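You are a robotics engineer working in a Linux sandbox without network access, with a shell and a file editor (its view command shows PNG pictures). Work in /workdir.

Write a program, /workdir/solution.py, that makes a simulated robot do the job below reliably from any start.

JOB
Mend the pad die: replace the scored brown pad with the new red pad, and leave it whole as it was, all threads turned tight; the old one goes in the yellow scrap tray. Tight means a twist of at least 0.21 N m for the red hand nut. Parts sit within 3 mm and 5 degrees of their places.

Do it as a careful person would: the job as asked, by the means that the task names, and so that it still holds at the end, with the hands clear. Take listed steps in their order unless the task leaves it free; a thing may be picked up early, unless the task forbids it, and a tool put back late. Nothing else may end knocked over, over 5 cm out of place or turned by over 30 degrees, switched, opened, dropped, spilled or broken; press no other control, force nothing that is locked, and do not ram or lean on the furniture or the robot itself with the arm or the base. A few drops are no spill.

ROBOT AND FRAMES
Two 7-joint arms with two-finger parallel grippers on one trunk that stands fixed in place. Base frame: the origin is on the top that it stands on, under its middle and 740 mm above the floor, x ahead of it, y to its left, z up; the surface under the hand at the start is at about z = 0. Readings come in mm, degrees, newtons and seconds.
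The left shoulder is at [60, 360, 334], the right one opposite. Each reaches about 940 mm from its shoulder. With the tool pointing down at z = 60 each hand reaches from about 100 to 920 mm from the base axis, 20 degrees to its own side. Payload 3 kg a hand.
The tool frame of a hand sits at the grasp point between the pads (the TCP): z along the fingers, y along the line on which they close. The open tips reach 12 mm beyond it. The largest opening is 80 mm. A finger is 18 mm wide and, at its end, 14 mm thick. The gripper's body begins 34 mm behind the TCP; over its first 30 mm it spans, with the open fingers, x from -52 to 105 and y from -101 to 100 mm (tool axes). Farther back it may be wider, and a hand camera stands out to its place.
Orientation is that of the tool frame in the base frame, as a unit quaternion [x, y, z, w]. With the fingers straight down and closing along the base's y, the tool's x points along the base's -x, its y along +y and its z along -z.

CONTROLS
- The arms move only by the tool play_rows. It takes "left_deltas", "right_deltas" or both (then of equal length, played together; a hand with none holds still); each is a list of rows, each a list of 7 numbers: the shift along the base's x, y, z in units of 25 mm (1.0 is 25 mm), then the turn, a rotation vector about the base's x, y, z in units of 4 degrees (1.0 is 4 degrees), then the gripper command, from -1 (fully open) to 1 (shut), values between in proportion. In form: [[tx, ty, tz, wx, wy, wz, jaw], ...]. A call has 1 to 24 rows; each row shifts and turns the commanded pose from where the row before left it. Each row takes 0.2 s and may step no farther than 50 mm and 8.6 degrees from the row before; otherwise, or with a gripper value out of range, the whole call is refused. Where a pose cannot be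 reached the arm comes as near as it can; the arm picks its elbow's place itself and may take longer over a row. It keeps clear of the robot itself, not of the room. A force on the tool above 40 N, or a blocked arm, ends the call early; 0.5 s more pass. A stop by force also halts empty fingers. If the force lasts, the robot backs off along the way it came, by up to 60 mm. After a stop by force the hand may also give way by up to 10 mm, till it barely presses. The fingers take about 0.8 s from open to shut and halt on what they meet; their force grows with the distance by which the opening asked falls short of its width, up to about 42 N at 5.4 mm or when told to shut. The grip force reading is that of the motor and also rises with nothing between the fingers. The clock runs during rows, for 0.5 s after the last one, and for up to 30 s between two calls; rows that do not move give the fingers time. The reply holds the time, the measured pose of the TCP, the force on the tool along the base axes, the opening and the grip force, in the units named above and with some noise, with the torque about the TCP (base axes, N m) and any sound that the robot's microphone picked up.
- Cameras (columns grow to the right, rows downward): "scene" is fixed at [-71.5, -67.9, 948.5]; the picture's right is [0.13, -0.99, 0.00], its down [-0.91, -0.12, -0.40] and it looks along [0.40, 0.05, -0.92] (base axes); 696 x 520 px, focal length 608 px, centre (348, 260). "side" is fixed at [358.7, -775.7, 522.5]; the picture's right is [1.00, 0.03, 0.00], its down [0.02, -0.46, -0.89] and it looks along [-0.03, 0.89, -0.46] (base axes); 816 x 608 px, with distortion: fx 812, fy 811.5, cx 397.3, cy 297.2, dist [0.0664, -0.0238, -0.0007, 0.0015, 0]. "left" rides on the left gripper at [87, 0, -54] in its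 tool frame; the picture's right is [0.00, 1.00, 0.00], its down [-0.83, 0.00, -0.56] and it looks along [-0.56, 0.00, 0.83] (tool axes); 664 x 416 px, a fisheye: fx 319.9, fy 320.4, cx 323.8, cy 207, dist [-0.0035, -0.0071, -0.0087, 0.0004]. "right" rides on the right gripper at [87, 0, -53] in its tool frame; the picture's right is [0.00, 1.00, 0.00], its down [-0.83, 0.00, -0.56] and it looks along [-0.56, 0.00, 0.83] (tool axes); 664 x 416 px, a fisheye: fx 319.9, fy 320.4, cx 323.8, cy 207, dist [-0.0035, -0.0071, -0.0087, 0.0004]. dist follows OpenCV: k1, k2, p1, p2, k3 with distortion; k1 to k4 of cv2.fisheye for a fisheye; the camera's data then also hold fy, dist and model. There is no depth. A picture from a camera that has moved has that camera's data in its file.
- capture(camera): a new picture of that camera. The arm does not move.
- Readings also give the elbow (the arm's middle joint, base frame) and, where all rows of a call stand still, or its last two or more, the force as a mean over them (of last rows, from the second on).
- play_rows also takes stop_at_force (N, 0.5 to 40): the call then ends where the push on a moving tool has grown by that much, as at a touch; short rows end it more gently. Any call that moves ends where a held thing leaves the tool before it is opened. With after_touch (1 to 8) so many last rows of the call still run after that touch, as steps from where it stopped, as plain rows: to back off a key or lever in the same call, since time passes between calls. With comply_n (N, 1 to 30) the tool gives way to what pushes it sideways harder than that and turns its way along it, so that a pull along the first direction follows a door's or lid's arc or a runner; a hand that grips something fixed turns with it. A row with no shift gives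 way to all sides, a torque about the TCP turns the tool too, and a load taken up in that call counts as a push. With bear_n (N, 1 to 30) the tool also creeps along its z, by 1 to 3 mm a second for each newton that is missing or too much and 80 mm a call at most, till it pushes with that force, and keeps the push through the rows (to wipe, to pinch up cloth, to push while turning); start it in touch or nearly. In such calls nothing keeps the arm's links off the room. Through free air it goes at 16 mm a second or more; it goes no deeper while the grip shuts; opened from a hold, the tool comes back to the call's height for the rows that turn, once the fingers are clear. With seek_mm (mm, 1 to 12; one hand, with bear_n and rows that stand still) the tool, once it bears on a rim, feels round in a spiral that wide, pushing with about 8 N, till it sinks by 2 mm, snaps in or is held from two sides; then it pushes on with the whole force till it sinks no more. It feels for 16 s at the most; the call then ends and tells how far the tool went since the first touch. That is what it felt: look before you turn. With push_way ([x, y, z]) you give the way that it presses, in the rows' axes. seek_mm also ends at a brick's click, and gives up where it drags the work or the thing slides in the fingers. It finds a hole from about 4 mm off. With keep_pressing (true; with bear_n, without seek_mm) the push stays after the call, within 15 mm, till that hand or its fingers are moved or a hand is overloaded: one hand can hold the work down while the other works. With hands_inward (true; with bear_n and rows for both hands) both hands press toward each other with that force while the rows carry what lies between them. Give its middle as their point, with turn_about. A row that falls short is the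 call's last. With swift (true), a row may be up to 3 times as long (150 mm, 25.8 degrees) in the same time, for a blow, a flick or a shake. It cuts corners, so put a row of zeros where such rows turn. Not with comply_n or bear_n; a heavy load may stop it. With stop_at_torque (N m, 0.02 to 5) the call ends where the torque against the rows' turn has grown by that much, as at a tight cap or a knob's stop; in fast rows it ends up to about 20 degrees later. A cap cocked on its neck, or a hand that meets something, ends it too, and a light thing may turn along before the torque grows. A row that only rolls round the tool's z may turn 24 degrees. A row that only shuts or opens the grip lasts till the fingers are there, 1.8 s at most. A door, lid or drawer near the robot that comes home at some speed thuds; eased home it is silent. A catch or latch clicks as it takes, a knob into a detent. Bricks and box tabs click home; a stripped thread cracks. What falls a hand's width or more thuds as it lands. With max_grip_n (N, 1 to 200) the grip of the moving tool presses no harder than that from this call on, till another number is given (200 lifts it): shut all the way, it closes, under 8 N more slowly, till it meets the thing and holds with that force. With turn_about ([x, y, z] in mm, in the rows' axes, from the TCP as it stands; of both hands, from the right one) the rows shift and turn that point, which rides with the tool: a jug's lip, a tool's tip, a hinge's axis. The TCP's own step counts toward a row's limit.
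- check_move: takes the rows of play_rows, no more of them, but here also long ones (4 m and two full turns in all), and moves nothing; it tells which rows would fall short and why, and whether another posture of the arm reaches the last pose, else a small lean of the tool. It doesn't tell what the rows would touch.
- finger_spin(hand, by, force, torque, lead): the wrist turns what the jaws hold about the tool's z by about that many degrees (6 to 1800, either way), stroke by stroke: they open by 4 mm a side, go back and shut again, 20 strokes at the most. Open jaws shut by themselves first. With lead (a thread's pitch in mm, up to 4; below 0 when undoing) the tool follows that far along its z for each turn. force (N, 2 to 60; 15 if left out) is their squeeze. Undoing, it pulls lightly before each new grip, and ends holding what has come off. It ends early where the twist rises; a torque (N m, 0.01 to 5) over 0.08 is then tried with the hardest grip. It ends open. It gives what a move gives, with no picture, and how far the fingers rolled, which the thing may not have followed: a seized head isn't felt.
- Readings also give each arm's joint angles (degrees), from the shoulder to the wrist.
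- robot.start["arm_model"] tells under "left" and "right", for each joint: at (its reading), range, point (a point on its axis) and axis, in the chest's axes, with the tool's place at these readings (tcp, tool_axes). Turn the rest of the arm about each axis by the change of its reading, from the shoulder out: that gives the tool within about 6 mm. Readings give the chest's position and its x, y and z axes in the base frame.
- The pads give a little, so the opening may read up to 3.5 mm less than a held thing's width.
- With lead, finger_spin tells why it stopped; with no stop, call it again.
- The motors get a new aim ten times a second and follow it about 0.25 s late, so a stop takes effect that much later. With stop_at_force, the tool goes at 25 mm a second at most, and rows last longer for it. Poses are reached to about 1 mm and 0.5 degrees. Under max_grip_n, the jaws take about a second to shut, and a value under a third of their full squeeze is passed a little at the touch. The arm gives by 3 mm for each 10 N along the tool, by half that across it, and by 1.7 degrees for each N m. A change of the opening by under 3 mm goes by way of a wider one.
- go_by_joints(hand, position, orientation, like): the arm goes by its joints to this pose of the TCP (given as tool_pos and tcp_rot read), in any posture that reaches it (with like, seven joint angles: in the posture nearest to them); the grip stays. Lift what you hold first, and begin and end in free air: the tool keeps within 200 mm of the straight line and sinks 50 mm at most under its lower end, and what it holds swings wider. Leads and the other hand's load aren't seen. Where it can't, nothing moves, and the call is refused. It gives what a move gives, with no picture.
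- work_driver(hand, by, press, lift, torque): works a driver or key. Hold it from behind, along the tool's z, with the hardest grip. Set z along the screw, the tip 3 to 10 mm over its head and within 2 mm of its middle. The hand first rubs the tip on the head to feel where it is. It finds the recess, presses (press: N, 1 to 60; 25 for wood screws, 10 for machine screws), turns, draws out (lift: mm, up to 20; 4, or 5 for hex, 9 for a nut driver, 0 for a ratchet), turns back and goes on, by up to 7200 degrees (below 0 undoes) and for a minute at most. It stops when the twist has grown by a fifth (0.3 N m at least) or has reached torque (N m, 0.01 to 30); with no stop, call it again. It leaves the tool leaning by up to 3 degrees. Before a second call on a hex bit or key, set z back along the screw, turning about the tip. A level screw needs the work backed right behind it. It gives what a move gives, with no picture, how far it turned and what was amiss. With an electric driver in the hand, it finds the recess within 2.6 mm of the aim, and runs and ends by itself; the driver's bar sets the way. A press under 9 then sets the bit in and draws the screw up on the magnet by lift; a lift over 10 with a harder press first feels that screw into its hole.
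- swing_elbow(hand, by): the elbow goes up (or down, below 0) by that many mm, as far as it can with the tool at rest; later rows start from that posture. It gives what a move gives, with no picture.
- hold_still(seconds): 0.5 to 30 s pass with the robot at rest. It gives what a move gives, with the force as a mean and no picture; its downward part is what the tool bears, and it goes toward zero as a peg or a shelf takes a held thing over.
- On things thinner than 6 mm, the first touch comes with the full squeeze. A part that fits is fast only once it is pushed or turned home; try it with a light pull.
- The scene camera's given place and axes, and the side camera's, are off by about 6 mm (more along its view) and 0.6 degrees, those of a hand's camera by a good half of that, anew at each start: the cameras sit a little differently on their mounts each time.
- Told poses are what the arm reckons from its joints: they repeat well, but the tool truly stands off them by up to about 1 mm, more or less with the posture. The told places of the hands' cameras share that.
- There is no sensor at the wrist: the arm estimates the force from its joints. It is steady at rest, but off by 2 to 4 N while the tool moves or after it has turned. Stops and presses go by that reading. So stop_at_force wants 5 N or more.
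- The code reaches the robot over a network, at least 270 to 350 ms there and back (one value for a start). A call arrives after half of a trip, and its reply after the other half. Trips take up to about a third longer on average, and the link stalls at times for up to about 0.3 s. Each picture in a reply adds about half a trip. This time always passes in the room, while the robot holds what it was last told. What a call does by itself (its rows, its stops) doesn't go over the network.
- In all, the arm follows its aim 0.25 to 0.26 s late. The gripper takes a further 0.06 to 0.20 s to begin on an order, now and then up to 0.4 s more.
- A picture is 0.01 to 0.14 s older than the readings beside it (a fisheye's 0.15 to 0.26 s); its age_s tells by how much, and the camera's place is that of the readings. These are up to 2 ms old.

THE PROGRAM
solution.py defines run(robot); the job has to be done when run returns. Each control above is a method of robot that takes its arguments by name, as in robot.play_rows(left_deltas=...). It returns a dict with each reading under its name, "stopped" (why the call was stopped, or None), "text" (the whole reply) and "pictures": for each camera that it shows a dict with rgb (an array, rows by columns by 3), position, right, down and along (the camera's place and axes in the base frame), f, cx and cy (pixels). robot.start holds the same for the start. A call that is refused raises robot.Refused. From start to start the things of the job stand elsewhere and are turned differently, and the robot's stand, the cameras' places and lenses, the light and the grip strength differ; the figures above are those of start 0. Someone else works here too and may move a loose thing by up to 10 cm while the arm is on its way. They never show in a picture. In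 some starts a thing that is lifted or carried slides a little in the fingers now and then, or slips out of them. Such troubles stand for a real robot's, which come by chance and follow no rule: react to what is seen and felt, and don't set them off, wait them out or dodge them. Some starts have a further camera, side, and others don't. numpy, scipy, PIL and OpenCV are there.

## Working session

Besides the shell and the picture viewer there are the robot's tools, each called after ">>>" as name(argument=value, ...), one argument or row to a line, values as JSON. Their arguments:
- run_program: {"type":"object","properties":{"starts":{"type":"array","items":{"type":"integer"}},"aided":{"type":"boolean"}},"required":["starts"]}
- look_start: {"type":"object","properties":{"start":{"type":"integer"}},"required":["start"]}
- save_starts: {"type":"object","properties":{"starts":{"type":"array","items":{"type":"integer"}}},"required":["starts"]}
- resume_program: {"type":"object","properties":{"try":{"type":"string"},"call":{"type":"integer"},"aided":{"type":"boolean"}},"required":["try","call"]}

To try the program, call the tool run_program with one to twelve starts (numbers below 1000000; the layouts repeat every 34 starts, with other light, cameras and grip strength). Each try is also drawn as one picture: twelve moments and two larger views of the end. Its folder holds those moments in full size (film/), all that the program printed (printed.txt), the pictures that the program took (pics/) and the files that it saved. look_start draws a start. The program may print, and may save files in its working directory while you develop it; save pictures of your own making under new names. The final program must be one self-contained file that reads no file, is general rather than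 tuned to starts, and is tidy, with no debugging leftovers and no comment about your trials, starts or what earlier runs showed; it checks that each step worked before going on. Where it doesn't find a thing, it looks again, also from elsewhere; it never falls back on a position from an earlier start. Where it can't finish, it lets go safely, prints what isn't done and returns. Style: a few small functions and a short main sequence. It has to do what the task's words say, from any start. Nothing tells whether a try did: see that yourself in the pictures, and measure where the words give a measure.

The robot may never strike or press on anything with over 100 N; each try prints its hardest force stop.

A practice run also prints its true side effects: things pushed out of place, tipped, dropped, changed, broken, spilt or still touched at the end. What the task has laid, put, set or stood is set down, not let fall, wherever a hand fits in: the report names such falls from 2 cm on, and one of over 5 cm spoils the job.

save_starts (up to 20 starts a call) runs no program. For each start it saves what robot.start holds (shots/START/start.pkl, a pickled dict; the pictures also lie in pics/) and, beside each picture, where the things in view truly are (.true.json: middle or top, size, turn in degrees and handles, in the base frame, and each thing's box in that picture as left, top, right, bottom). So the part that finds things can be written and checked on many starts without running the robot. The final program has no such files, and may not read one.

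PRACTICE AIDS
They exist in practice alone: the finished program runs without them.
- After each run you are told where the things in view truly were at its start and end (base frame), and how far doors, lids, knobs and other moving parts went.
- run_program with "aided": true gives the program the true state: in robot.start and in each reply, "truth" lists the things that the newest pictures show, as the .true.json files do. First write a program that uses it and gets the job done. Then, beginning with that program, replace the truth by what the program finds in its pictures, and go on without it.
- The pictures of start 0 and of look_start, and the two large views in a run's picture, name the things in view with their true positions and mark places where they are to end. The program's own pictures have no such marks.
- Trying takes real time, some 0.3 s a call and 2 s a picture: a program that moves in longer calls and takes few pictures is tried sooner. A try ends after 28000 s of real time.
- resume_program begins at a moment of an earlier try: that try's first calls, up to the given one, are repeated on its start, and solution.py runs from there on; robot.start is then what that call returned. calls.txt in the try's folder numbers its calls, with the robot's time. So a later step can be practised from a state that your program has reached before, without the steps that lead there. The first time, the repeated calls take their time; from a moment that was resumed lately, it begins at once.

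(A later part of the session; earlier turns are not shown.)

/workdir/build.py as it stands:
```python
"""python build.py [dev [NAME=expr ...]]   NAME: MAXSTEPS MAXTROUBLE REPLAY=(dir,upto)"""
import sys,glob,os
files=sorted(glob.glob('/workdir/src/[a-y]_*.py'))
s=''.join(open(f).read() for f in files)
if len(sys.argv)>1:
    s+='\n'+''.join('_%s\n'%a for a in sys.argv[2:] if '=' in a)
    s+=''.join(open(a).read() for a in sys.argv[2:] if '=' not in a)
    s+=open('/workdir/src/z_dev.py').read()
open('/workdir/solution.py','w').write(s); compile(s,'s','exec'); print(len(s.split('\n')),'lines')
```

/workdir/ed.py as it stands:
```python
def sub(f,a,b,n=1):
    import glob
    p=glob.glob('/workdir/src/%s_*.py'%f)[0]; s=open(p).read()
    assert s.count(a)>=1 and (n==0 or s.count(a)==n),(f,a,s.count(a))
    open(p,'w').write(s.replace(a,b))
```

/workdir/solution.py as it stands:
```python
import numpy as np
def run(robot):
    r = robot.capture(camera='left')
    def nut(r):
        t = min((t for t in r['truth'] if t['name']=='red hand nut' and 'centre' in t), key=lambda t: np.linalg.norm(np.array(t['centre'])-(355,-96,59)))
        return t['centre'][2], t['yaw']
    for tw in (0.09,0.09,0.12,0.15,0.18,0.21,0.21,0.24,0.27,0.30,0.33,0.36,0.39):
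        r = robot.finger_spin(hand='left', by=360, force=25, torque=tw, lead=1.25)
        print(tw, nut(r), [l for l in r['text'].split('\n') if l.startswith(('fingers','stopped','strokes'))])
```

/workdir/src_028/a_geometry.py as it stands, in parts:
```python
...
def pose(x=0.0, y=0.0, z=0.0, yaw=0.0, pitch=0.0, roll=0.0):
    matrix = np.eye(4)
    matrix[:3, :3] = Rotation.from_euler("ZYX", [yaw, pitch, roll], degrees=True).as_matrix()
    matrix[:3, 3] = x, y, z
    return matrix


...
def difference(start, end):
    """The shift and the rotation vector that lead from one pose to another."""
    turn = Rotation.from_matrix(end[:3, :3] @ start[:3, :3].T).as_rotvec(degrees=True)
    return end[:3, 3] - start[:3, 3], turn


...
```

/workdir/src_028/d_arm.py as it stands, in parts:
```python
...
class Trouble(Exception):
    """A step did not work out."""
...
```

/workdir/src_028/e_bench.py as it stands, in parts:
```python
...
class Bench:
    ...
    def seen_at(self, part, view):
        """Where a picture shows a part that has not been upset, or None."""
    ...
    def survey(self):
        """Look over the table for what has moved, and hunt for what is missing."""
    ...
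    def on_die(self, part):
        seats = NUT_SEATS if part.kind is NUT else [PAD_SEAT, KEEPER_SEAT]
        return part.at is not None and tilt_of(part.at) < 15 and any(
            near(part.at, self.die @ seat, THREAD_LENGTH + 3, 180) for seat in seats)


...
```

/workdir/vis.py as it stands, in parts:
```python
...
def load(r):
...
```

```bash
cd /workdir && grep -n -B8 -A2 'PRINT Trouble' runs/028_start111/log.txt | sed -e 's/ e \[.*q \[[^]]*\]//' -e 's/  */ /g' | cut -c1-260; grep -e hunt -e seated runs/028_start1{11,06}/log.txt runs/028_start8*/log.txt | cut -c1-200; grep -h 'seen_at brown' runs/028*/log.txt | awk '{print}' | sed 's/.* ov/ov/' | cut -c1-40 | tr '\n' ';'
```

```text
268-195 t456 play_r l 12 [ 236.2 -240.9 93.2] [-100.3 0.2 -0. ] o 41.6 F [-1 -1 0] 
269-196 capture left
270- seen_at red pad [ 233.7 -252.8 20. ] y80.0 t0.0 ov 0.97 ERR [-0.3 1.2 0. ] y-0.0 truetilt 0 (0.1s)
271-197 t461 play_r l 17 {'stop_at_force': 6} [ 236. -241. 33.1] [-100. -0.2 -0.1] o 41.6 F [1 1 0] 
272-198 capture left
273- seen_at red pad [ 234.4 -252.9 20. ] y80.0 t0.0 ov 0.97 ERR [0.4 1.1 0. ] y-0.0 truetilt 0 (0.1s)
274-199 t463 play_r l 2 [ 236. -241.1 33.2] [-100. -0.2 -0.1] o 21.4 F [1 1 0] 
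275-200 t466 play_r l 10 {'stop_at_force': 20} [ 236.3 -240.9 72.8] [-100. -0.2 -0.1] o 0.0 F [ 0 -1 -1] ['stopped in row 10 (left hand): the held thing left the tool; the commanded pose is now the measured one']
276:PRINT Trouble: the red pad left the fingers.
277-201 t468 play_r l 2 [ 236.3 -240.9 72.7] [-100. -0.2 -0.1] o 11.9 F [ 0 -1 -1] 
278-202 t469 play_r l 3 [ 236.7 -241.3 133.1] [-100. -0.2 -0.1] o 11.9 F [-1 -1 -1] 
runs/028_start111/log.txt:      hunt red pad [ 234.6 -251.    20. ] y81.2 t0.0 ERR [-0.4  1.   0. ] y0.2 truetilt 0 (8.8s)
runs/028_start111/log.txt:      seated red pad [354.2  -9.6  48. ] y90.0 t0.0 ov ['0.96', '0.94', '0.93']  ERR [-0.8  0.4  0. ] y0.0 truetilt 0
runs/028_start111/log.txt:      seated keeper plate [354.2  -9.6  47. ] y-90.0 t0.0 ov ['0.93', '0.93', '0.88']  ERR [0.2 0.4 0. ] y0.0 truetilt 0
runs/028_start111/log.txt:      seated right nut [354.2 -95.6  59. ] y-90.0 t0.0 ov ['0.83', '0.80', '0.70']  ERR [-0.8  0.4  0. ] y22.0 truetilt 0
runs/028_start111/log.txt:      seated left nut [354.2  76.4  59. ] y-90.0 t0.0 ov ['0.88', '0.84', '0.75']  ERR [-0.8  0.4  0. ] y-19.0 truetilt 0
runs/028_start106/log.txt:      hunt red pad [ 146.9 -152.7   20. ] y135.8 t0.0 ERR [-0.1  0.3  0. ] y-0.2 truetilt 0 (7.8s)
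runs/028_start106/log.txt:      seated red pad [355.2 -59.9  48. ] y90.0 t0.0 ov ['0.95', '0.95', '0.93']  ERR [ 0.2  0.1 -0. ] y0.0 truetilt 0
runs/028_start106/log.txt:      seated keeper plate [355.2 -59.9  47. ] y-90.0 t0.0 ov ['0.93', '0.90', '0.86']  ERR [ 0.2 -0.9 -0. ] y0.0 truetilt 0
runs/028_start106/log.txt:      seated right nut [ 355.2 -145.9   59. ] y-90.0 t0.0 ov ['0.83', '0.82', '0.73']  ERR [ 0.2  0.1 -0. ] y-22.0 truetilt 0
runs/028_start106/log.txt:      seated left nut [355.1  26.1  59. ] y-90.0 t0.0 ov ['0.87', '0.86', '0.77']  ERR [ 0.1  0.1 -0. ] y21.0 truetilt 0
runs/028_start80/log.txt:      seated red pad [354.6  -9.4  48. ] y90.1 t0.0 ov ['0.95', '0.94', '0.93']  ERR [-0.4  0.6  0. ] y0.1 truetilt 0
runs/028_start80/log.txt:      seated keeper plate [354.6  -9.4  47. ] y-89.9 t0.0 ov ['0.94', '0.94', '0.89']  ERR [-0.4  0.6  0. ] y0.1 truetilt 0
runs/028_start80/log.txt:      seated right nut [354.6 -95.4  59. ] y-89.9 t0.0 ov ['0.82', '0.78', '0.69']  ERR [-0.4  0.6  0. ] y-20.9 truetilt 0
runs/028_start80/log.txt:      seated left nut [354.5  76.6  59. ] y-89.9 t0.0 ov ['0.87', '0.87', '0.78']  ERR [-0.5  0.6  0. ] y-21.9 truetilt 0
runs/028_start81/log.txt:      seated red pad [354.5  40.5  48. ] y-89.8 t0.0 ov ['0.95', '0.94', '0.93']  ERR [-0.5  0.5  0. ] y0.2 truetilt 0
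runs/028_start81/log.txt:      seated keeper plate [354.5  40.5  47. ] y-89.8 t0.0 ov ['0.93', '0.91', '0.86']  ERR [-0.5  0.5  0. ] y0.2 truetilt 0
runs/028_start81/log.txt:      seated right nut [354.9 -45.5  59. ] y-89.8 t0.0 ov ['0.82', '0.78', '0.70']  ERR [-0.1  0.5  0. ] y-20.8 truetilt 0
runs/028_start81/log.txt:      seated left nut [354.2 126.5  59. ] y-89.8 t0.0 ov ['0.87', '0.86', '0.79']  ERR [-0.8  0.5  0. ] y-19.8 truetilt 0
runs/028_start82/log.txt:      seated red pad [304.8  -9.8  48. ] y89.8 t0.0 ov ['0.95', '0.95', '0.94']  ERR [-0.2  0.2  0. ] y-0.2 truetilt 0
runs/028_start82/log.txt:      seated keeper plate [304.8  -9.8  47. ] y-90.2 t0.0 ov ['0.94', '0.92', '0.90']  ERR [-1.2  1.2  0. ] y-0.2 truetilt 0
runs/028_start82/log.txt:      seated right nut [304.6 -95.8  59. ] y-90.2 t0.0 ov ['0.85', '0.79', '0.69']  ERR [-0.4  0.2  0. ] y-16.2 truetilt 0
runs/028_start82/log.txt:      seated left nut [305.1  76.2  59. ] y-90.2 t0.0 ov ['0.87', '0.84', '0.75']  ERR [0.1 0.2 0. ] y-19.2 truetilt 0
ov 0.94 ERR [1.  0.9 0. ] y0.8 truetilt ;ov 0.92 ERR [ 0.2 -2.7  0. ] y-0.4 truet;ov 0.94 ERR [-0.9 -0.8 -0. ] y-0.2 truet;ov 0.98 ERR [-1.3 -0.4 -0. ] y-0.1 truet;ov 0.97 ERR [-1.2 -0.5 -0. ] y-0.0 truet;ov 0.98 ERR [-1.3 -0.4 -0. ] y-0.1 truet;ov 0.98 ERR [-1.3 -0.5 -0. ] y-0.1 truet;ov 0.98 ERR [-1.2 -0.4 -0. ] y-0.0 truet;ov 0.97 ERR [-1.5 -0.4 -0. ] y-0.2 truet;ov 0.97 ERR [-1.4 -0.4 -0. ] y-0.2 truet;ov 0.95 ERR [-1.1 -0.1 -0. ] y-1.0 truet;ov 0.89 ERR [-0.  -5.9 -0. ] y0.6 trueti;ov 0.98 ERR [-0.1  0.1  0. ] y0.0 trueti;ov 0.95 ERR [-0.1  1.6  0. ] y-0.3 truet;ov 0.96 ERR [-0.1  1.2  0. ] y-0.3 truet;ov 0.94 ERR [0.1 1.2 0. ] y-0.1 truetilt;ov 0.95 ERR [-0.1  1.4  0. ] y-0.1 truet;ov 0.95 ERR [0.  1.7 0. ] y-0.4 truetilt;ov 0.95 ERR [-0.1  1.4  0. ] y-0.1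 truet;ov 0.95 ERR [-2.3  0.5  0. ] y-0.7 truet;ov 0.90 ERR [-1.1 -5.5  0. ] y0.8 trueti;ov 0.92 ERR [-0.4 -0.3  0. ] y0.0 trueti;ov 0.97 ERR [-0.8 -0.3  0. ] y0.5 trueti;ov 0.97 ERR [-1.  -0.3  0. ] y0.2 trueti;ov 0.97 ERR [-1.2 -0.4  0. ] y0.3 trueti;ov 0.96 ERR [-1.2 -0.4  0. ] y0.3 trueti;ov 0.97 ERR [-1.  -0.2  0. ] y0.4 trueti;ov 0.97 ERR [-1.3 -0.3  0. ] y0.4 trueti;ov 0.94 ERR [-1.8  0.5  0. ] y-2.0 truet;ov 0.95 ERR [-0.4 -0.4  0. ] y0.1 trueti;ov 0.97 ERR [-0.3 -0.1  0. ] y0.3 trueti;ov 0.93 ERR [-0.3  2.5  0. ] y0.5 trueti;ov 0.93 ERR [-0.4  2.5  0. ] y0.4 trueti;ov 0.93 ERR [-0.4  2.4  0. ] y0.4 trueti;ov 0.95 ERR [-0.4  2.9  0. ] y0.3 trueti;ov 0.94 ERR [-0.4  2.5  0. ] y0.4 trueti;ov 0.94 ERR [-1.7  0.6  0. ] y-1.4 truet;ov 0.95 ERR [-0.2 -0.2  0. ] y-0.6 truet;ov 0.95 ERR [-0.3 -0.5  0. ] y0.2 trueti;ov 0.96 ERR [-1.5  1.1  0. ] y0.6 trueti;ov 0.95 ERR [-1.4  1.4  0. ] y0.7 trueti;ov 0.96 ERR [-1.5  1.3  0. ] y0.5 trueti;ov 0.96 ERR [-1.5  1.2  0. ] y0.7 trueti;ov 0.95 ERR [-1.4  1.2  0. ] y0.7 trueti;ov 0.93 ERR [-1.7  0.   0. ] y-1.4 truet;ov 0.90 ERR [-0.7  1.3  0. ] y-2.5 truet;ov 0.94 ERR [-0.2 -0.8  0. ] y-0.3 truet;ov 0.97 ERR [0.6 0.6 0. ] y-0.5 truetilt;ov 0.98 ERR [0.6 0.6 0. ] y-0.4 truetilt;ov 0.98 ERR [0.6 0.8 0. ] y-0.4 truetilt;ov 0.98 ERR [0.7 0.5 0. ] y-0.5 truetilt;ov 0.98 ERR [0.7 0.7 0. ] y-0.4 truetilt;
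```

```bash
cd /workdir && cat ed.py
cat > /tmp/e1.py <<'E'
import sys; sys.path.insert(0,'/workdir')
from ed import sub
sub('b','''@dataclass(eq=False)
class Part:
    name: str
    kind: Kind
    at: np.ndarray = None               # None while its place is unknown
''','''class Part:
    def __init__(self, name, kind):
        self.name, self.kind = name, kind
        self.at = None                  # None while its place is unknown
        self.was = UPRIGHT              # its pose before that

    def lose(self):
        self.at, self.was = None, self.at

    def least_turned(self, at):
        """Of the poses that look like this one, the nearest to the part's last."""
        last = self.was if self.at is None else self.at
        return min((at @ pose(yaw=turn) for turn in range(0, 360, self.kind.period)),
                   key=lambda at: norm(difference(last, at)[1]))
''')
sub('d','''                part, self.load.at, self.load = self.load, None, None
''','''                part, self.load = self.load, None
                part.lose()
''')
sub('e','''        return best[1] if best[0] > 0.7 else None
''','''        return part.least_turned(best[1]) if best[0] > 0.7 else None
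''')
sub('e','''                    if score > 0.7:
                        return at
''','''                    if score > 0.7:
                        return part.least_turned(at)
''')
sub('f','''    part.at = bench.seen_at(part, view)
    if part.at is None:
        raise Trouble(f"the {part.name} is not where it was")
''','''    seen = bench.seen_at(part, view)
    if seen is None:
        part.lose()
        raise Trouble(f"the {part.name} is not where it was")
    part.at = seen
''')
sub('f','''        part.at = part.at if bench.on_die(part) else None
''','''        if not bench.on_die(part):
            part.lose()
''')
sub('f','''    part.at = None
    bench.survey()''','''    part.lose()
    bench.survey()''')
sub('g','''arm.load.at = None''','''arm.load.lose()''')
sub('z','''part.at = None
''','''part.lose()
''')
E
python /tmp/e1.py && grep -n "at = None" src/*.py; python build.py dev MAXTROUBLE=5 DROP=0.35
```

```text
def sub(f,a,b,n=1):
    import glob
    p=glob.glob('/workdir/src/%s_*.py'%f)[0]; s=open(p).read()
    assert s.count(a)>=1 and (n==0 or s.count(a)==n),(f,a,s.count(a))
    open(p,'w').write(s.replace(a,b))
src/b_models.py:22:        self.at = None                  # None while its place is unknown
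1580 lines
```

>>> run_program(
  starts=[83,84,85,86,87,88,89,90,91,92,93,94],
  aided=true,
)

```text
start 83: the program ran to its end; ended at 1437 s after 649 calls; force stops 1, the hardest at 40 N; side effects: none; picture: runs/031_start83/film.png
truly, at the start (base frame, mm): new red pad middle [319.0, -115.0, 20.0], turned 65.0 degrees; keeper plate middle [355.0, 90.0, 47.0], turned -90.0 degrees; red hand nut middle [355.0, 176.0, 59.0], turned -90.0 degrees; red hand nut middle [355.0, 4.0, 59.0], turned -90.0 degrees; scored brown pad middle [355.0, 90.0, 48.0], turned -90.0 degrees; yellow scrap tray top [371.0, 253.0, 4.0], turned -178.0 degrees; pad die leaflet middle [604.0, -7.0, 133.0], turned -91.0 degrees; yellow scrap tray middle [371.0, 253.0, 15.0], turned -178.0 degrees
truly, at the end (base frame, mm): new red pad middle [355.0, 90.0, 48.0], turned 90.0 degrees; keeper plate middle [355.0, 89.0, 47.0], turned -90.0 degrees; red hand nut middle [355.0, 176.0, 59.0], turned 67.0 degrees; red hand nut middle [355.0, 4.0, 59.0], turned 21.0 degrees; scored brown pad middle [369.0, 254.0, 24.0], turned 3.0 degrees; yellow scrap tray top [371.0, 253.0, 4.0], turned -178.0 degrees
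Trouble: dropped left nut.
Trouble: dropped keeper plate.
Trouble: the right arm stopped short: stopped in row 1 (right hand): the force on the tool passed its limit at 40 N (the readings are from after the stop); the commanded pose is now the measured one.
Trouble: the keeper plate left the fingers.
Trouble: the keeper plate left the fingers.
Trouble: dropped red pad.
Trouble: the red pad left the fingers.
Trouble: dropped right nut.
The die is mended.

start 84: the program ran to its end; ended at 1057 s after 479 calls; force stops 0; side effects: none; picture: runs/031_start84/film.png
truly, at the start (base frame, mm): new red pad middle [224.0, -101.0, 20.0], turned -38.0 degrees; keeper plate middle [355.0, 90.0, 47.0], turned -90.0 degrees; red hand nut middle [355.0, 176.0, 59.0], turned -90.0 degrees; red hand nut middle [355.0, 4.0, 59.0], turned -90.0 degrees; scored brown pad middle [355.0, 90.0, 48.0], turned -90.0 degrees; yellow scrap tray top [365.0, 315.0, 4.0], turned -90.0 degrees; pad die leaflet middle [571.0, -20.0, 133.0], turned -88.0 degrees; yellow scrap tray middle [365.0, 315.0, 15.0], turned -90.0 degrees
truly, at the end (base frame, mm): new red pad middle [355.0, 90.0, 48.0], turned -90.0 degrees; keeper plate middle [355.0, 90.0, 47.0], turned -90.0 degrees; red hand nut middle [355.0, 176.0, 59.0], turned 66.0 degrees; red hand nut middle [355.0, 4.0, 59.0], turned -23.0 degrees; scored brown pad middle [367.0, 314.0, 24.0], turned -90.0 degrees; yellow scrap tray top [365.0, 315.0, 4.0], turned -90.0 degrees
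Trouble: dropped brown pad.
Trouble: the keeper plate left the fingers.
Trouble: dropped keeper plate.
Trouble: dropped left nut.
The die is mended.

start 85: the program ran to its end; ended at 1253 s after 549 calls; force stops 0; side effects: none; picture: runs/031_start85/film.png
truly, at the start (base frame, mm): new red pad middle [160.0, -117.0, 20.0], turned -94.0 degrees; keeper plate middle [355.0, -60.0, 47.0], turned -90.0 degrees; red hand nut middle [355.0, 26.0, 59.0], turned -90.0 degrees; red hand nut middle [355.0, -146.0, 59.0], turned -90.0 degrees; scored brown pad middle [355.0, -60.0, 48.0], turned -90.0 degrees; yellow scrap tray top [365.0, 165.0, 4.0], turned -90.0 degrees; pad die leaflet middle [576.0, -84.0, 133.0], turned -94.0 degrees; yellow scrap tray middle [365.0, 165.0, 15.0], turned -90.0 degrees; blue banded die middle [250.0, -430.0, 32.0], turned -90.0 degrees; green banded die middle [250.0, -506.0, 32.0], turned -90.0 degrees
truly, at the end (base frame, mm): new red pad middle [355.0, -60.0, 48.0], turned -90.0 degrees; keeper plate middle [355.0, -61.0, 47.0], turned -90.0 degrees; red hand nut middle [355.0, 26.0, 59.0], turned -161.0 degrees; red hand nut middle [355.0, -146.0, 59.0], turned -116.0 degrees; scored brown pad middle [364.0, 164.0, 24.0], turned -91.0 degrees; yellow scrap tray top [365.0, 165.0, 4.0], turned -90.0 degrees
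Trouble: dropped left nut.
Trouble: dropped brown pad.
Trouble: the keeper plate left the fingers.
Trouble: dropped left nut.
The die is mended.

start 86: the program ran to its end; ended at 1178 s after 510 calls; force stops 2, the hardest at 40 N; side effects: none; picture: runs/031_start86/film.png
truly, at the start (base frame, mm): new red pad middle [109.0, -45.0, 20.0], turned 19.0 degrees; keeper plate middle [305.0, 90.0, 47.0], turned -90.0 degrees; red hand nut middle [305.0, 176.0, 59.0], turned -90.0 degrees; red hand nut middle [305.0, 4.0, 59.0], turned -90.0 degrees; scored brown pad middle [305.0, 90.0, 48.0], turned -90.0 degrees; yellow scrap tray top [278.0, 262.0, 4.0], turned 14.0 degrees; pad die leaflet middle [530.0, 24.0, 133.0], turned -92.0 degrees; yellow scrap tray middle [278.0, 262.0, 15.0], turned 14.0 degrees; blue banded die middle [200.0, -280.0, 32.0], turned -90.0 degrees
truly, at the end (base frame, mm): new red pad middle [305.0, 90.0, 48.0], turned 90.0 degrees; keeper plate middle [305.0, 90.0, 47.0], turned -90.0 degrees; red hand nut middle [305.0, 176.0, 59.0], turned 116.0 degrees; red hand nut middle [305.0, 4.0, 59.0], turned 21.0 degrees; scored brown pad middle [278.0, 263.0, 24.0], turned 15.0 degrees; yellow scrap tray top [278.0, 263.0, 4.0], turned 13.0 degrees
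Trouble: dropped right nut.
Trouble: the left arm stopped short: stopped in row 7 (left hand): the force on the tool passed its limit at 40 N (the readings are from after the stop); the commanded pose is now the measured one.
Trouble: the left arm stopped short: stopped in row 4 (left hand): the force on the tool passed its limit at 40 N (the readings are from after the stop); the commanded pose is now the measured one.
Trouble: dropped left nut.
Trouble: dropped keeper plate.
The die is mended.

start 87: the program ran to its end; ended at 1411 s after 610 calls; force stops 0; side effects: none; picture: runs/031_start87/film.png
truly, at the start (base frame, mm): new red pad middle [238.0, 25.0, 20.0], turned -160.0 degrees; keeper plate middle [355.0, -60.0, 47.0], turned -90.0 degrees; red hand nut middle [355.0, 26.0, 59.0], turned -90.0 degrees; red hand nut middle [355.0, -146.0, 59.0], turned -90.0 degrees; scored brown pad middle [355.0, -60.0, 48.0], turned -90.0 degrees; yellow scrap tray top [365.0, 165.0, 4.0], turned -90.0 degrees; pad die leaflet middle [540.0, 23.0, 133.0], turned -92.0 degrees; yellow scrap tray middle [365.0, 165.0, 15.0], turned -90.0 degrees; die set-up leaflet middle [624.0, -680.0, 133.0], turned -90.0 degrees
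truly, at the end (base frame, mm): new red pad middle [355.0, -60.0, 48.0], turned -90.0 degrees; keeper plate middle [356.0, -61.0, 47.0], turned -90.0 degrees; red hand nut middle [355.0, -146.0, 59.0], turned -72.0 degrees; red hand nut middle [355.0, 26.0, 59.0], turned -160.0 degrees; scored brown pad middle [368.0, 168.0, 24.0], turned -89.0 degrees; yellow scrap tray top [365.0, 166.0, 4.0], turned -90.0 degrees
Trouble: dropped right nut.
Trouble: dropped left nut.
Trouble: dropped red pad.
Trouble: dropped right nut.
Trouble: dropped left nut.
The die is mended.

start 88: the program ran to its end; ended at 1066 s after 490 calls; force stops 0; side effects: none; picture: runs/031_start88/film.png
truly, at the start (base frame, mm): new red pad middle [379.0, -146.0, 20.0], turned -7.0 degrees; keeper plate middle [355.0, 40.0, 47.0], turned -90.0 degrees; red hand nut middle [355.0, 126.0, 59.0], turned -90.0 degrees; red hand nut middle [355.0, -46.0, 59.0], turned -90.0 degrees; scored brown pad middle [355.0, 40.0, 48.0], turned -90.0 degrees; yellow scrap tray top [365.0, 265.0, 4.0], turned -90.0 degrees; pad die leaflet middle [579.0, 71.0, 133.0], turned -101.0 degrees; yellow scrap tray middle [365.0, 265.0, 15.0], turned -90.0 degrees
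truly, at the end (base frame, mm): new red pad middle [355.0, 40.0, 48.0], turned 90.0 degrees; keeper plate middle [355.0, 41.0, 47.0], turned -90.0 degrees; red hand nut middle [355.0, 126.0, 59.0], turned -63.0 degrees; red hand nut middle [355.0, -46.0, 59.0], turned 22.0 degrees; scored brown pad middle [366.0, 268.0, 24.0], turned -90.0 degrees; yellow scrap tray top [366.0, 265.0, 4.0], turned -90.0 degrees
Trouble: dropped brown pad.
Trouble: dropped keeper plate.
Trouble: dropped right nut.
The die is mended.

start 89: the program ran to its end; ended at 1132 s after 501 calls; force stops 0; side effects: none; picture: runs/031_start89/film.png
truly, at the start (base frame, mm): new red pad middle [208.0, -58.0, 20.0], turned -107.0 degrees; keeper plate middle [355.0, 40.0, 47.0], turned -90.0 degrees; red hand nut middle [355.0, 126.0, 59.0], turned -90.0 degrees; red hand nut middle [355.0, -46.0, 59.0], turned -90.0 degrees; scored brown pad middle [355.0, 40.0, 48.0], turned -90.0 degrees; yellow scrap tray top [354.0, 224.0, 4.0], turned -33.0 degrees; pad die leaflet middle [580.0, -13.0, 133.0], turned -86.0 degrees; yellow scrap tray middle [354.0, 224.0, 15.0], turned -33.0 degrees; blue banded die middle [250.0, -330.0, 32.0], turned -90.0 degrees; green banded die middle [250.0, -406.0, 32.0], turned -90.0 degrees
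truly, at the end (base frame, mm): new red pad middle [355.0, 40.0, 48.0], turned -90.0 degrees; keeper plate middle [356.0, 40.0, 47.0], turned -90.0 degrees; red hand nut middle [355.0, 126.0, 59.0], turned 54.0 degrees; red hand nut middle [355.0, -46.0, 59.0], turned -25.0 degrees; scored brown pad middle [353.0, 227.0, 24.0], turned -33.0 degrees; yellow scrap tray top [354.0, 224.0, 4.0], turned -33.0 degrees
Trouble: dropped left nut.
Trouble: dropped keeper plate.
The die is mended.

start 90: the program ran to its end; ended at 1135 s after 495 calls; force stops 0; side effects: none; picture: runs/031_start90/film.png
truly, at the start (base frame, mm): new red pad middle [302.0, -232.0, 20.0], turned 106.0 degrees; keeper plate middle [355.0, -10.0, 47.0], turned -90.0 degrees; red hand nut middle [355.0, 76.0, 59.0], turned -90.0 degrees; red hand nut middle [355.0, -96.0, 59.0], turned -90.0 degrees; scored brown pad middle [355.0, -10.0, 48.0], turned -90.0 degrees; yellow scrap tray top [365.0, 215.0, 4.0], turned -90.0 degrees; pad die leaflet middle [605.0, 94.0, 133.0], turned -90.0 degrees; yellow scrap tray middle [365.0, 215.0, 15.0], turned -90.0 degrees; blue banded die middle [250.0, -380.0, 32.0], turned -90.0 degrees
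truly, at the end (base frame, mm): new red pad middle [355.0, -10.0, 48.0], turned 90.0 degrees; keeper plate middle [355.0, -10.0, 47.0], turned -90.0 degrees; red hand nut middle [355.0, 76.0, 59.0], turned -71.0 degrees; red hand nut middle [355.0, -96.0, 59.0], turned -68.0 degrees; scored brown pad middle [367.0, 215.0, 24.0], turned -90.0 degrees; yellow scrap tray top [365.0, 215.0, 4.0], turned -90.0 degrees
Trouble: dropped red pad.
Trouble: dropped right nut.
Trouble: dropped left nut.
The die is mended.

start 91: the program ran to its end; ended at 1860 s after 798 calls; force stops 0; side effects: none; picture: runs/031_start91/film.png
truly, at the start (base frame, mm): new red pad middle [318.0, -235.0, 20.0], turned 61.0 degrees; keeper plate middle [355.0, 40.0, 47.0], turned -90.0 degrees; red hand nut middle [355.0, 126.0, 59.0], turned -90.0 degrees; red hand nut middle [355.0, -46.0, 59.0], turned -90.0 degrees; scored brown pad middle [355.0, 40.0, 48.0], turned -90.0 degrees; yellow scrap tray top [315.0, 211.0, 4.0], turned -157.0 degrees; pad die leaflet middle [598.0, 18.0, 133.0], turned -85.0 degrees; yellow scrap tray middle [315.0, 211.0, 15.0], turned -157.0 degrees; blue banded die middle [250.0, -330.0, 32.0], turned -90.0 degrees
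truly, at the end (base frame, mm): new red pad middle [355.0, 40.0, 48.0], turned 90.0 degrees; keeper plate middle [356.0, 39.0, 47.0], turned -90.0 degrees; red hand nut middle [355.0, 126.0, 59.0], turned 19.0 degrees; red hand nut middle [355.0, -46.0, 59.0], turned -68.0 degrees; scored brown pad middle [315.0, 216.0, 24.0], turned -156.0 degrees; yellow scrap tray top [315.0, 211.0, 4.0], turned -157.0 degrees
Trouble: dropped right nut.
Trouble: dropped left nut.
Trouble: the fingers did not get round the left nut.
Trouble: the fingers did not get round the left nut.
Trouble: the fingers did not get round the left nut.
Trouble: the keeper plate left the fingers.
Trouble: dropped keeper plate.
Trouble: dropped keeper plate.
Trouble: dropped left nut.
The die is mended.

start 92: the program ran to its end; ended at 1047 s after 441 calls; force stops 0; side effects: none; picture: runs/031_start92/film.png
truly, at the start (base frame, mm): new red pad middle [322.0, -221.0, 20.0], turned 86.0 degrees; keeper plate middle [355.0, 90.0, 47.0], turned -90.0 degrees; red hand nut middle [355.0, 176.0, 59.0], turned -90.0 degrees; red hand nut middle [355.0, 4.0, 59.0], turned -90.0 degrees; scored brown pad middle [355.0, 90.0, 48.0], turned -90.0 degrees; yellow scrap tray top [230.0, 99.0, 4.0], turned -178.0 degrees; pad die leaflet middle [610.0, 131.0, 133.0], turned -95.0 degrees; die set-up leaflet middle [624.0, -530.0, 133.0], turned -90.0 degrees; blue banded die middle [250.0, -280.0, 32.0], turned -90.0 degrees; green banded die middle [250.0, -356.0, 32.0], turned -90.0 degrees
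truly, at the end (base frame, mm): new red pad middle [355.0, 90.0, 48.0], turned 90.0 degrees; keeper plate middle [355.0, 89.0, 47.0], turned -90.0 degrees; red hand nut middle [355.0, 176.0, 59.0], turned 23.0 degrees; red hand nut middle [355.0, 4.0, 59.0], turned 19.0 degrees; scored brown pad middle [232.0, 99.0, 24.0], turned 2.0 degrees; yellow scrap tray top [230.0, 98.0, 4.0], turned -179.0 degrees
Trouble: dropped right nut.
Trouble: dropped brown pad.
The die is mended.

start 93: the program ran to its end; ended at 707 s after 337 calls; force stops 0; side effects: none; picture: runs/031_start93/film.png
truly, at the start (base frame, mm): new red pad middle [162.0, 8.0, 20.0], turned -158.0 degrees; keeper plate middle [305.0, -10.0, 47.0], turned -90.0 degrees; red hand nut middle [305.0, 76.0, 59.0], turned -90.0 degrees; red hand nut middle [305.0, -96.0, 59.0], turned -90.0 degrees; scored brown pad middle [305.0, -10.0, 48.0], turned -90.0 degrees; yellow scrap tray top [315.0, 215.0, 4.0], turned -90.0 degrees; pad die leaflet middle [531.0, -5.0, 133.0], turned -99.0 degrees; yellow scrap tray middle [315.0, 215.0, 15.0], turned -90.0 degrees
truly, at the end (base frame, mm): new red pad middle [162.0, 8.0, 20.0], turned -158.0 degrees; keeper plate middle [311.0, -268.0, 5.0], turned -90.0 degrees; red hand nut middle [191.0, 150.0, 7.0], turned 1.0 degrees; red hand nut middle [161.0, -119.0, 7.0], turned 180.0 degrees; scored brown pad middle [391.0, -4.0, 15.0], turned -108.0 degrees; yellow scrap tray top [315.0, 215.0, 4.0], turned -90.0 degrees
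Trouble: dropped right nut.
Trouble: dropped keeper plate.
Trouble: dropped brown pad.
Trouble: no hand has a clear way with the brown pad.
Trouble: no hand has a clear way with the brown pad.
Trouble: no hand has a clear way with the brown pad.
Trouble: no hand has a clear way with the brown pad.
Trouble: no hand has a clear way with the brown pad.
Not done: lay the brown pad in the tray; put in the red pad; put on the keeper plate; screw the right nut tight; screw the left nut tight; see that the brown pad is still in the tray

start 94: the program ran to its end; ended at 1037 s after 452 calls; force stops 0; side effects: none; picture: runs/031_start94/film.png
truly, at the start (base frame, mm): new red pad middle [454.0, -143.0, 20.0], turned -72.0 degrees; keeper plate middle [355.0, -60.0, 47.0], turned -90.0 degrees; red hand nut middle [355.0, 26.0, 59.0], turned -90.0 degrees; red hand nut middle [355.0, -146.0, 59.0], turned -90.0 degrees; scored brown pad middle [355.0, -60.0, 48.0], turned -90.0 degrees; yellow scrap tray top [365.0, 165.0, 4.0], turned -90.0 degrees; pad die leaflet middle [622.0, -20.0, 133.0], turned -88.0 degrees; yellow scrap tray middle [365.0, 165.0, 15.0], turned -90.0 degrees; blue banded die middle [250.0, -430.0, 32.0], turned -90.0 degrees; green banded die middle [250.0, -506.0, 32.0], turned -90.0 degrees
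truly, at the end (base frame, mm): new red pad middle [355.0, -60.0, 48.0], turned -90.0 degrees; keeper plate middle [355.0, -60.0, 47.0], turned -90.0 degrees; red hand nut middle [355.0, 26.0, 59.0], turned -67.0 degrees; red hand nut middle [355.0, -146.0, 59.0], turned -79.0 degrees; scored brown pad middle [365.0, 167.0, 24.0], turned -90.0 degrees; yellow scrap tray top [365.0, 165.0, 4.0], turned -90.0 degrees
Trouble: dropped right nut.
Trouble: dropped keeper plate.
The die is mended.
```

```bash
cd /workdir; grep -n -B12 -A3 'PRINT Trouble: the right arm stopped' runs/031_start83/log.txt | grep -v -e ' check ' | sed -e 's/ e \[.*q \[[^]]*\]//' -e 's/  */ /g' | cut -c1-220; echo; grep -n -B10 -A3 'PRINT Trouble: the left arm stopped' runs/031_start86/log.txt | grep -v -e ' check ' | sed  -e 's/  */ /g' | cut -c1-220
```

```text
286- choose None (0.4s)
287- choose None (2.9s)
290- choose keeper plate right approach [0. 0. 9.] y180.0 t23.1 o75 goal [130. 120. 14.1] y-89.8 t23.1 (0.4s)
291-219 t502 play_r r 24 [203.5 124.4 81.1] [90. -0.2 -0.1] o 74.8 F [ 0 -1 -1] 
292-220 capture right
293- seen_at keeper plate [206.6 124.6 13.5] y-90.1 t23.1 ov 0.96 ERR [-0.4 0.6 -0.5] y-0.1 truetilt 22 (0.1s)
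294-221 t507 play_r r 16 {'stop_at_force': 6} [203.5 124.6 22.3] [90.2 -0.2 -0.1] o 74.8 F [-1 1 1] 
295-222 capture right
296- seen_at keeper plate [206.7 124.7 13.5] y-89.9 t23.1 ov 0.97 ERR [-0.3 0.7 -0.5] y0.1 truetilt 22 (0.1s)
297-223 t509 play_r r 2 [204.7 125.1 23.9] [90. -0.3 0. ] o 36.3 F [-1 2 1] ['stops so far: 1, the hardest at 40 N', 'stopped in row 1 (right hand): the force on the tool passed its limit at 40 N (the readings are from a
298:PRINT Trouble: the right arm stopped short: stopped in row 1 (right hand): the force on the tool passed its limit at 40 N (the readings are from after the stop); the commanded pose is now the measured one.
299-224 t510 play_r r 2 [204.5 125. 23.9] [90. -0.3 0. ] o 48.2 F [-1 2 1] ['stops so far: 1, the hardest at 40 N']
300-225 t512 play_r r 3 [204.1 124.7 83.8] [90. -0.3 0. ] o 48.2 F [-1 0 0] ['stops so far: 1, the hardest at 40 N']
301-226 t515 play_r r 12 [330.5 110.6 330.4] [105.1 -0.1 0.1] o 48.2 F [0 0 1] ['stops so far: 1, the hardest at 40 N']

138- choose right nut left approach [0. 0. 7.5] y-90.0 t0.1 o49 goal [220. -90. 7.] y0.2 t0.0 (0.0s)
139-112 t270 play_r l 19 [304.3 3.5 134.6] [-84.1 0.4 -0.2] o 49.0 F [ 2 -1 2] e [112 278] q [ 67 3 -11 150 1 28 -29] 
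140-113 capture left
141- seen_at right nut [305.2 4. 66.4] y6.2 t0.4 ov 0.94 ERR [ 0.2 0. -0.6] y1.2 truetilt 0 (0.1s)
142-114 t275 play_r l 17 {'stop_at_force': 6} [304.9 4.2 73.5] [-83.5 0.4 -0.2] o 49.0 F [-2 2 1] e [129 223] q [ 70 14 -13 149 10 18 -35] 
143-115 capture left
144- seen_at right nut [305.2 3.9 66.4] y5.8 t0.4 ov 0.94 ERR [ 0.2 -0.1 -0.6] y0.8 truetilt 0 (0.1s)
145-116 t278 play_r l 6 [305.2 4.1 73.3] [169. 0.5 -0. ] o 40.0 F [ 0 -1 2] e [154 240] q [ 49 13 6 150 -6 17 -131] 
146-117 t279 play_r l 2 [305.5 4.2 74.2] [170. -0.2 -0.1] o 40.0 F [0 0 1] e [154 241] q [ 48 13 6 150 -4 18 -132] 
147-118 t282 play_r l 9 [305.1 4.3 74.2] [-86.9 -0.4 -0.3] o 28.8 F [-1 1 0] e [131 226] q [ 68 13 -10 150 10 17 -39] ['stops so far: 1, the hardest at 40 N', 'stopped in row 7 (left hand): the force on the tool passed i
148:PRINT Trouble: the left arm stopped short: stopped in row 7 (left hand): the force on the tool passed its limit at 40 N (the readings are from after the stop); the commanded pose is now the measured one.
149-119 t283 play_r l 2 [305.1 4.3 74.1] [-86.9 -0.4 -0.3] o 40.9 F [-2 1 0] e [132 226] q [ 68 13 -10 150 10 17 -39] ['stops so far: 1, the hardest at 40 N']
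150-120 t284 play_r l 3 [304.8 4.3 134.7] [-86.9 -0.5 -0.2] o 40.9 F [-1 1 -1] e [111 280] q [ 69 2 -13 151 2 27 -33] ['stops so far: 1, the hardest at 40 N']
151-121 t288 play_r l 11 [ 330.1 -109.9 329.7] [-105.1 0. 0.2] o 40.9 F [-1 0 0] e [ 99 293] q [ 69 -1 -9 120 0 61 -45] ['stops so far: 1, the hardest at 40 N']
--
163- seen_at right nut [305.3 4.2 66.4] y8.6 t0.4 ov 0.93 ERR [ 0.3 0.2 -0.6] y0.6 truetilt 0 (0.1s)
164-129 t308 play_r l 17 {'stop_at_force': 6} [304.7 4. 73.4] [-81.7 0.6 -0.2] o 48.7 F [-2 1 -1] e [153 240] q [ 49 13 5 149 -4 18 -23] ['stops so far: 1, the hardest at 40 N']
165-130 capture left
166- seen_at right nut [305.1 4.2 66.4] y8.9 t0.4 ov 0.93 ERR [ 0.1 0.2 -0.6] y0.9 truetilt 0 (0.1s)
167-131 t311 play_r l 6 [304.4 3.7 73.5] [169.2 0.6 -0.1] o 39.7 F [-1 0 0] e [178 258] q [ 29 14 23 149 -20 18 -121] ['stops so far: 1, the hardest at 40 N']
168-132 t312 play_r l 2 [305.7 4.5 73.7] [169.8 -0.1 -0.1] o 39.7 F [-2 0 1] e [179 258] q [ 29 15 23 149 -18 18 -122] ['stops so far: 1, the hardest at 40 N']
169-133 t316 play_r l 9 [306. 4.2 74.8] [-10. -0.3 0. ] o 28.5 F [-2 -1 -2] e [135 228] q [ 65 13 -8 150 6 17 42] ['stops so far: 1, the hardest at 40 N']
170-134 t318 play_r l 9 [306.4 4.7 74.8] [168.8 -0.4 -0.3] o 40.3 F [0 2 1] e [179 259] q [ 28 14 24 149 -18 19 -123] ['stops so far: 1, the hardest at 40 N']
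171-135 t320 play_r l 2 [304.6 3.5 75.1] [170.1 0.1 -0. ] o 40.3 F [-1 1 1] e [177 258] q [ 29 14 23 149 -18 18 -121] ['stops so far: 1, the hardest at 40 N']
172-136 t322 play_r l 9 [305.2 4.3 74.5] [-159.9 0.1 0.1] o 28.5 F [-3 2 1] e [170 253] q [ 34 14 18 150 -14 18 -94] ['stops so far: 2, the hardest at 40 N', 'stopped in row 4 (left hand): the force on the tool passed it
173:PRINT Trouble: the left arm stopped short: stopped in row 4 (left hand): the force on the tool passed its limit at 40 N (the readings are from after the stop); the commanded pose is now the measured one.
174-137 t323 play_r l 2 [305.2 4.3 74.5] [-159.9 0.1 0.1] o 40.3 F [-1 2 0] e [170 253] q [ 34 14 18 150 -14 18 -94] ['stops so far: 2, the hardest at 40 N']
175-138 t325 play_r l 3 [304.3 4.5 134.9] [-159.9 0.1 0.1] o 40.3 F [-2 0 0] e [119 285] q [ 30 3 25 151 -2 27 -103] ['stops so far: 2, the hardest at 40 N']
176-139 t328 play_r l 12 [ 330.7 -109.8 329.9] [-105.4 -0. -0.2] o 40.3 F [-2 1 0] e [ 98 291] q [ 32 -1 28 120 0 61 -46] ['stops so far: 2, the hardest at 40 N']
```

```bash
cd /workdir && grep -n -A75 'dropped left nut' runs/031_start91/log.txt | head -76 | grep -v -e ' check ' -e capture -e go_by | sed -e 's/ e \[.*q \[[^]]*\]//' -e 's/  */ /g' | cut -c1-170 | tail -42; grep -A60 'dropped brown' runs/031_start93/log.txt | grep -e hunt -e choose -e PRINT | cut -c1-200 | head
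```

```text
222:PRINT Trouble: dropped left nut.
223-177 t426 play_r l 2 [266.1 -8.8 81.3] [-47.5 -0.2 0.1] o 65.8 F [1 4 2] 
224-178 t428 play_r l 3 [267. -8.5 141.1] [-47.5 -0.2 0.1] o 65.8 F [0 4 0] 
225-179 t431 play_r l 13 [ 329.7 -110.2 330.4] [-105.1 -0.2 0. ] o 65.8 F [0 7 1] 
228- search_leaflet 0.37 [502.8 13.2 0. ] y5.0 t0.0 (0.6s)
229- seen_at scrap tray [313.8 216.4 15. ] y24.0 t0.0 ov 0.97 (0.1s)
230- seen_at red pad [ 319.2 -237.7 20. ] y60.9 t0.0 ov 0.98 ERR [ 1.2 -2.7 0. ] y-0.1 truetilt 0 (0.0s)
231- seen_at right nut [ 249. -121.3 7. ] y-89.5 t0.0 ov 0.93 ERR [ 0. -2.3 0. ] y0.5 truetilt 0 (0.0s)
235-185 t444 play_r r 21 [311. 45.3 119.9] [-16.9 -0.1 0.1] o 80.1 F [1 0 2] 
238-188 t449 play_r r 16 [311.2 46. 119.7] [63.5 -0.1 -0.2] o 80.1 F [-2 -3 2] 
241-191 t454 play_r r 16 [310.9 45.6 119.7] [143.4 0.3 0.1] o 80.1 F [-3 -2 1] 
244-194 t459 play_r r 16 [310.6 45.9 120.5] [-136.8 -0.4 0.1] o 80.1 F [-2 -1 2] 
246- close_views 4 (0.3s)
247- search_fallen 0.95 [311.8 46.7 7. ] y-27.2 t0.0 ERR [-0.2 0.7 0. ] y-0.2 truetilt 0 (8.0s)
248- hunt left nut [311.8 46.7 7. ] y17.8 t0.0 ERR [-0.2 0.7 0. ] y-0.2 truetilt 0 (8.4s)
249- choose None (0.1s)
250- choose None (0.7s)
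251- choose None (0.7s)
259-203 t490 play_r r 24 [315.4 45.4 103.6] [ 59.4 -11.2 -0. ] o 3.9 F [-2 -2 3] 
260-204 t493 play_r r 11 [317.4 45.8 67.1] [ 0.1 -14.8 -0. ] o 3.9 F [-3 0 1] 
262- seen_at left nut [311.5 46.2 7. ] y18.2 t0.0 ov 0.96 ERR [-0.5 0.2 0. ] y0.2 truetilt 0 (0.0s)
263-206 t497 play_r r 12 {'stop_at_force': 6} [318. 46.7 28.2] [ 0.1 -14.8 -0. ] o 3.9 F [ 1 -1 2] ["stopped in row 12 (right hand): the force on the tool changed by as m
264-207 t502 play_r r 20 {'bear_n': 5} [229.4 46.4 14.2] [ -0. -14.9 0.1] o 3.9 F [ 7 -2 4] 
265-208 t503 play_r r 2 [227.8 46. 52.6] [ 0.1 -14.8 -0. ] o 3.9 F [ 1 -2 0] 
266-209 t508 play_r r 20 [330.2 109. 330.4] [105.2 0. 0. ] o 3.9 F [0 0 0] 
269- search_leaflet 0.37 [502.8 13.2 0. ] y5.0 t0.0 (0.8s)
270- seen_at scrap tray [313.7 216.4 15. ] y24.0 t0.0 ov 0.96 (0.1s)
271- seen_at red pad [ 319.2 -237.7 20. ] y61.0 t0.0 ov 0.98 ERR [ 1.2 -2.7 0. ] y-0.0 truetilt 0 (0.1s)
272- seen_at right nut [ 249. -121.3 7. ] y-89.5 t0.0 ov 0.94 ERR [ 0. -2.3 0. ] y0.5 truetilt 0 (0.0s)
276-215 t523 play_r r 21 [307.4 46.6 120.1] [-16.4 0.3 -0. ] o 79.6 F [ 3 -1 1] 
279-218 t528 play_r r 16 [307.1 46.5 120. ] [63.8 -0.1 0.2] o 79.6 F [ 0 -1 1] 
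282-221 t533 play_r r 16 [307.5 46.1 119.6] [143.8 -0.2 -0.2] o 79.6 F [ 1 -2 2] 
285-224 t538 play_r r 16 [307.6 46.4 120.6] [-136.5 0.3 -0.1] o 79.6 F [-1 -2 1] 
287- close_views 4 (0.4s)
288- search_fallen 0.95 [307.4 47. 7. ] y153.0 t0.0 ERR [-0.6 1. 0. ] y-0.0 truetilt 0 (10.4s)
289- hunt left nut [307.4 47. 7. ] y18.0 t0.0 ERR [-0.6 1. 0. ] y-0.0 truetilt 0 (10.9s)
290- choose None (0.1s)
295- choose left nut right approach [0. 0. 9.3] y180.0 t45.0 o39 goal [250. 60. 7.] y0.2 t0.0 (1.2s)
296-230 t562 play_r r 14 [307.7 45.9 76.1] [-162. 45. 0.2] o 39.5 F [ 2 -2 3] 
PRINT Trouble: dropped brown pad.
      hunt brown pad [391.3  -4.4  14.2] y72.1 t101.0 ERR [ 0.3 -0.4 -0.8] y0.1 truetilt 101 (7.3s)
      choose None (0.2s)
      choose None (0.1s)
      choose None (0.4s)
      choose None (1.3s)
PRINT Trouble: no hand has a clear way with the brown pad.
```

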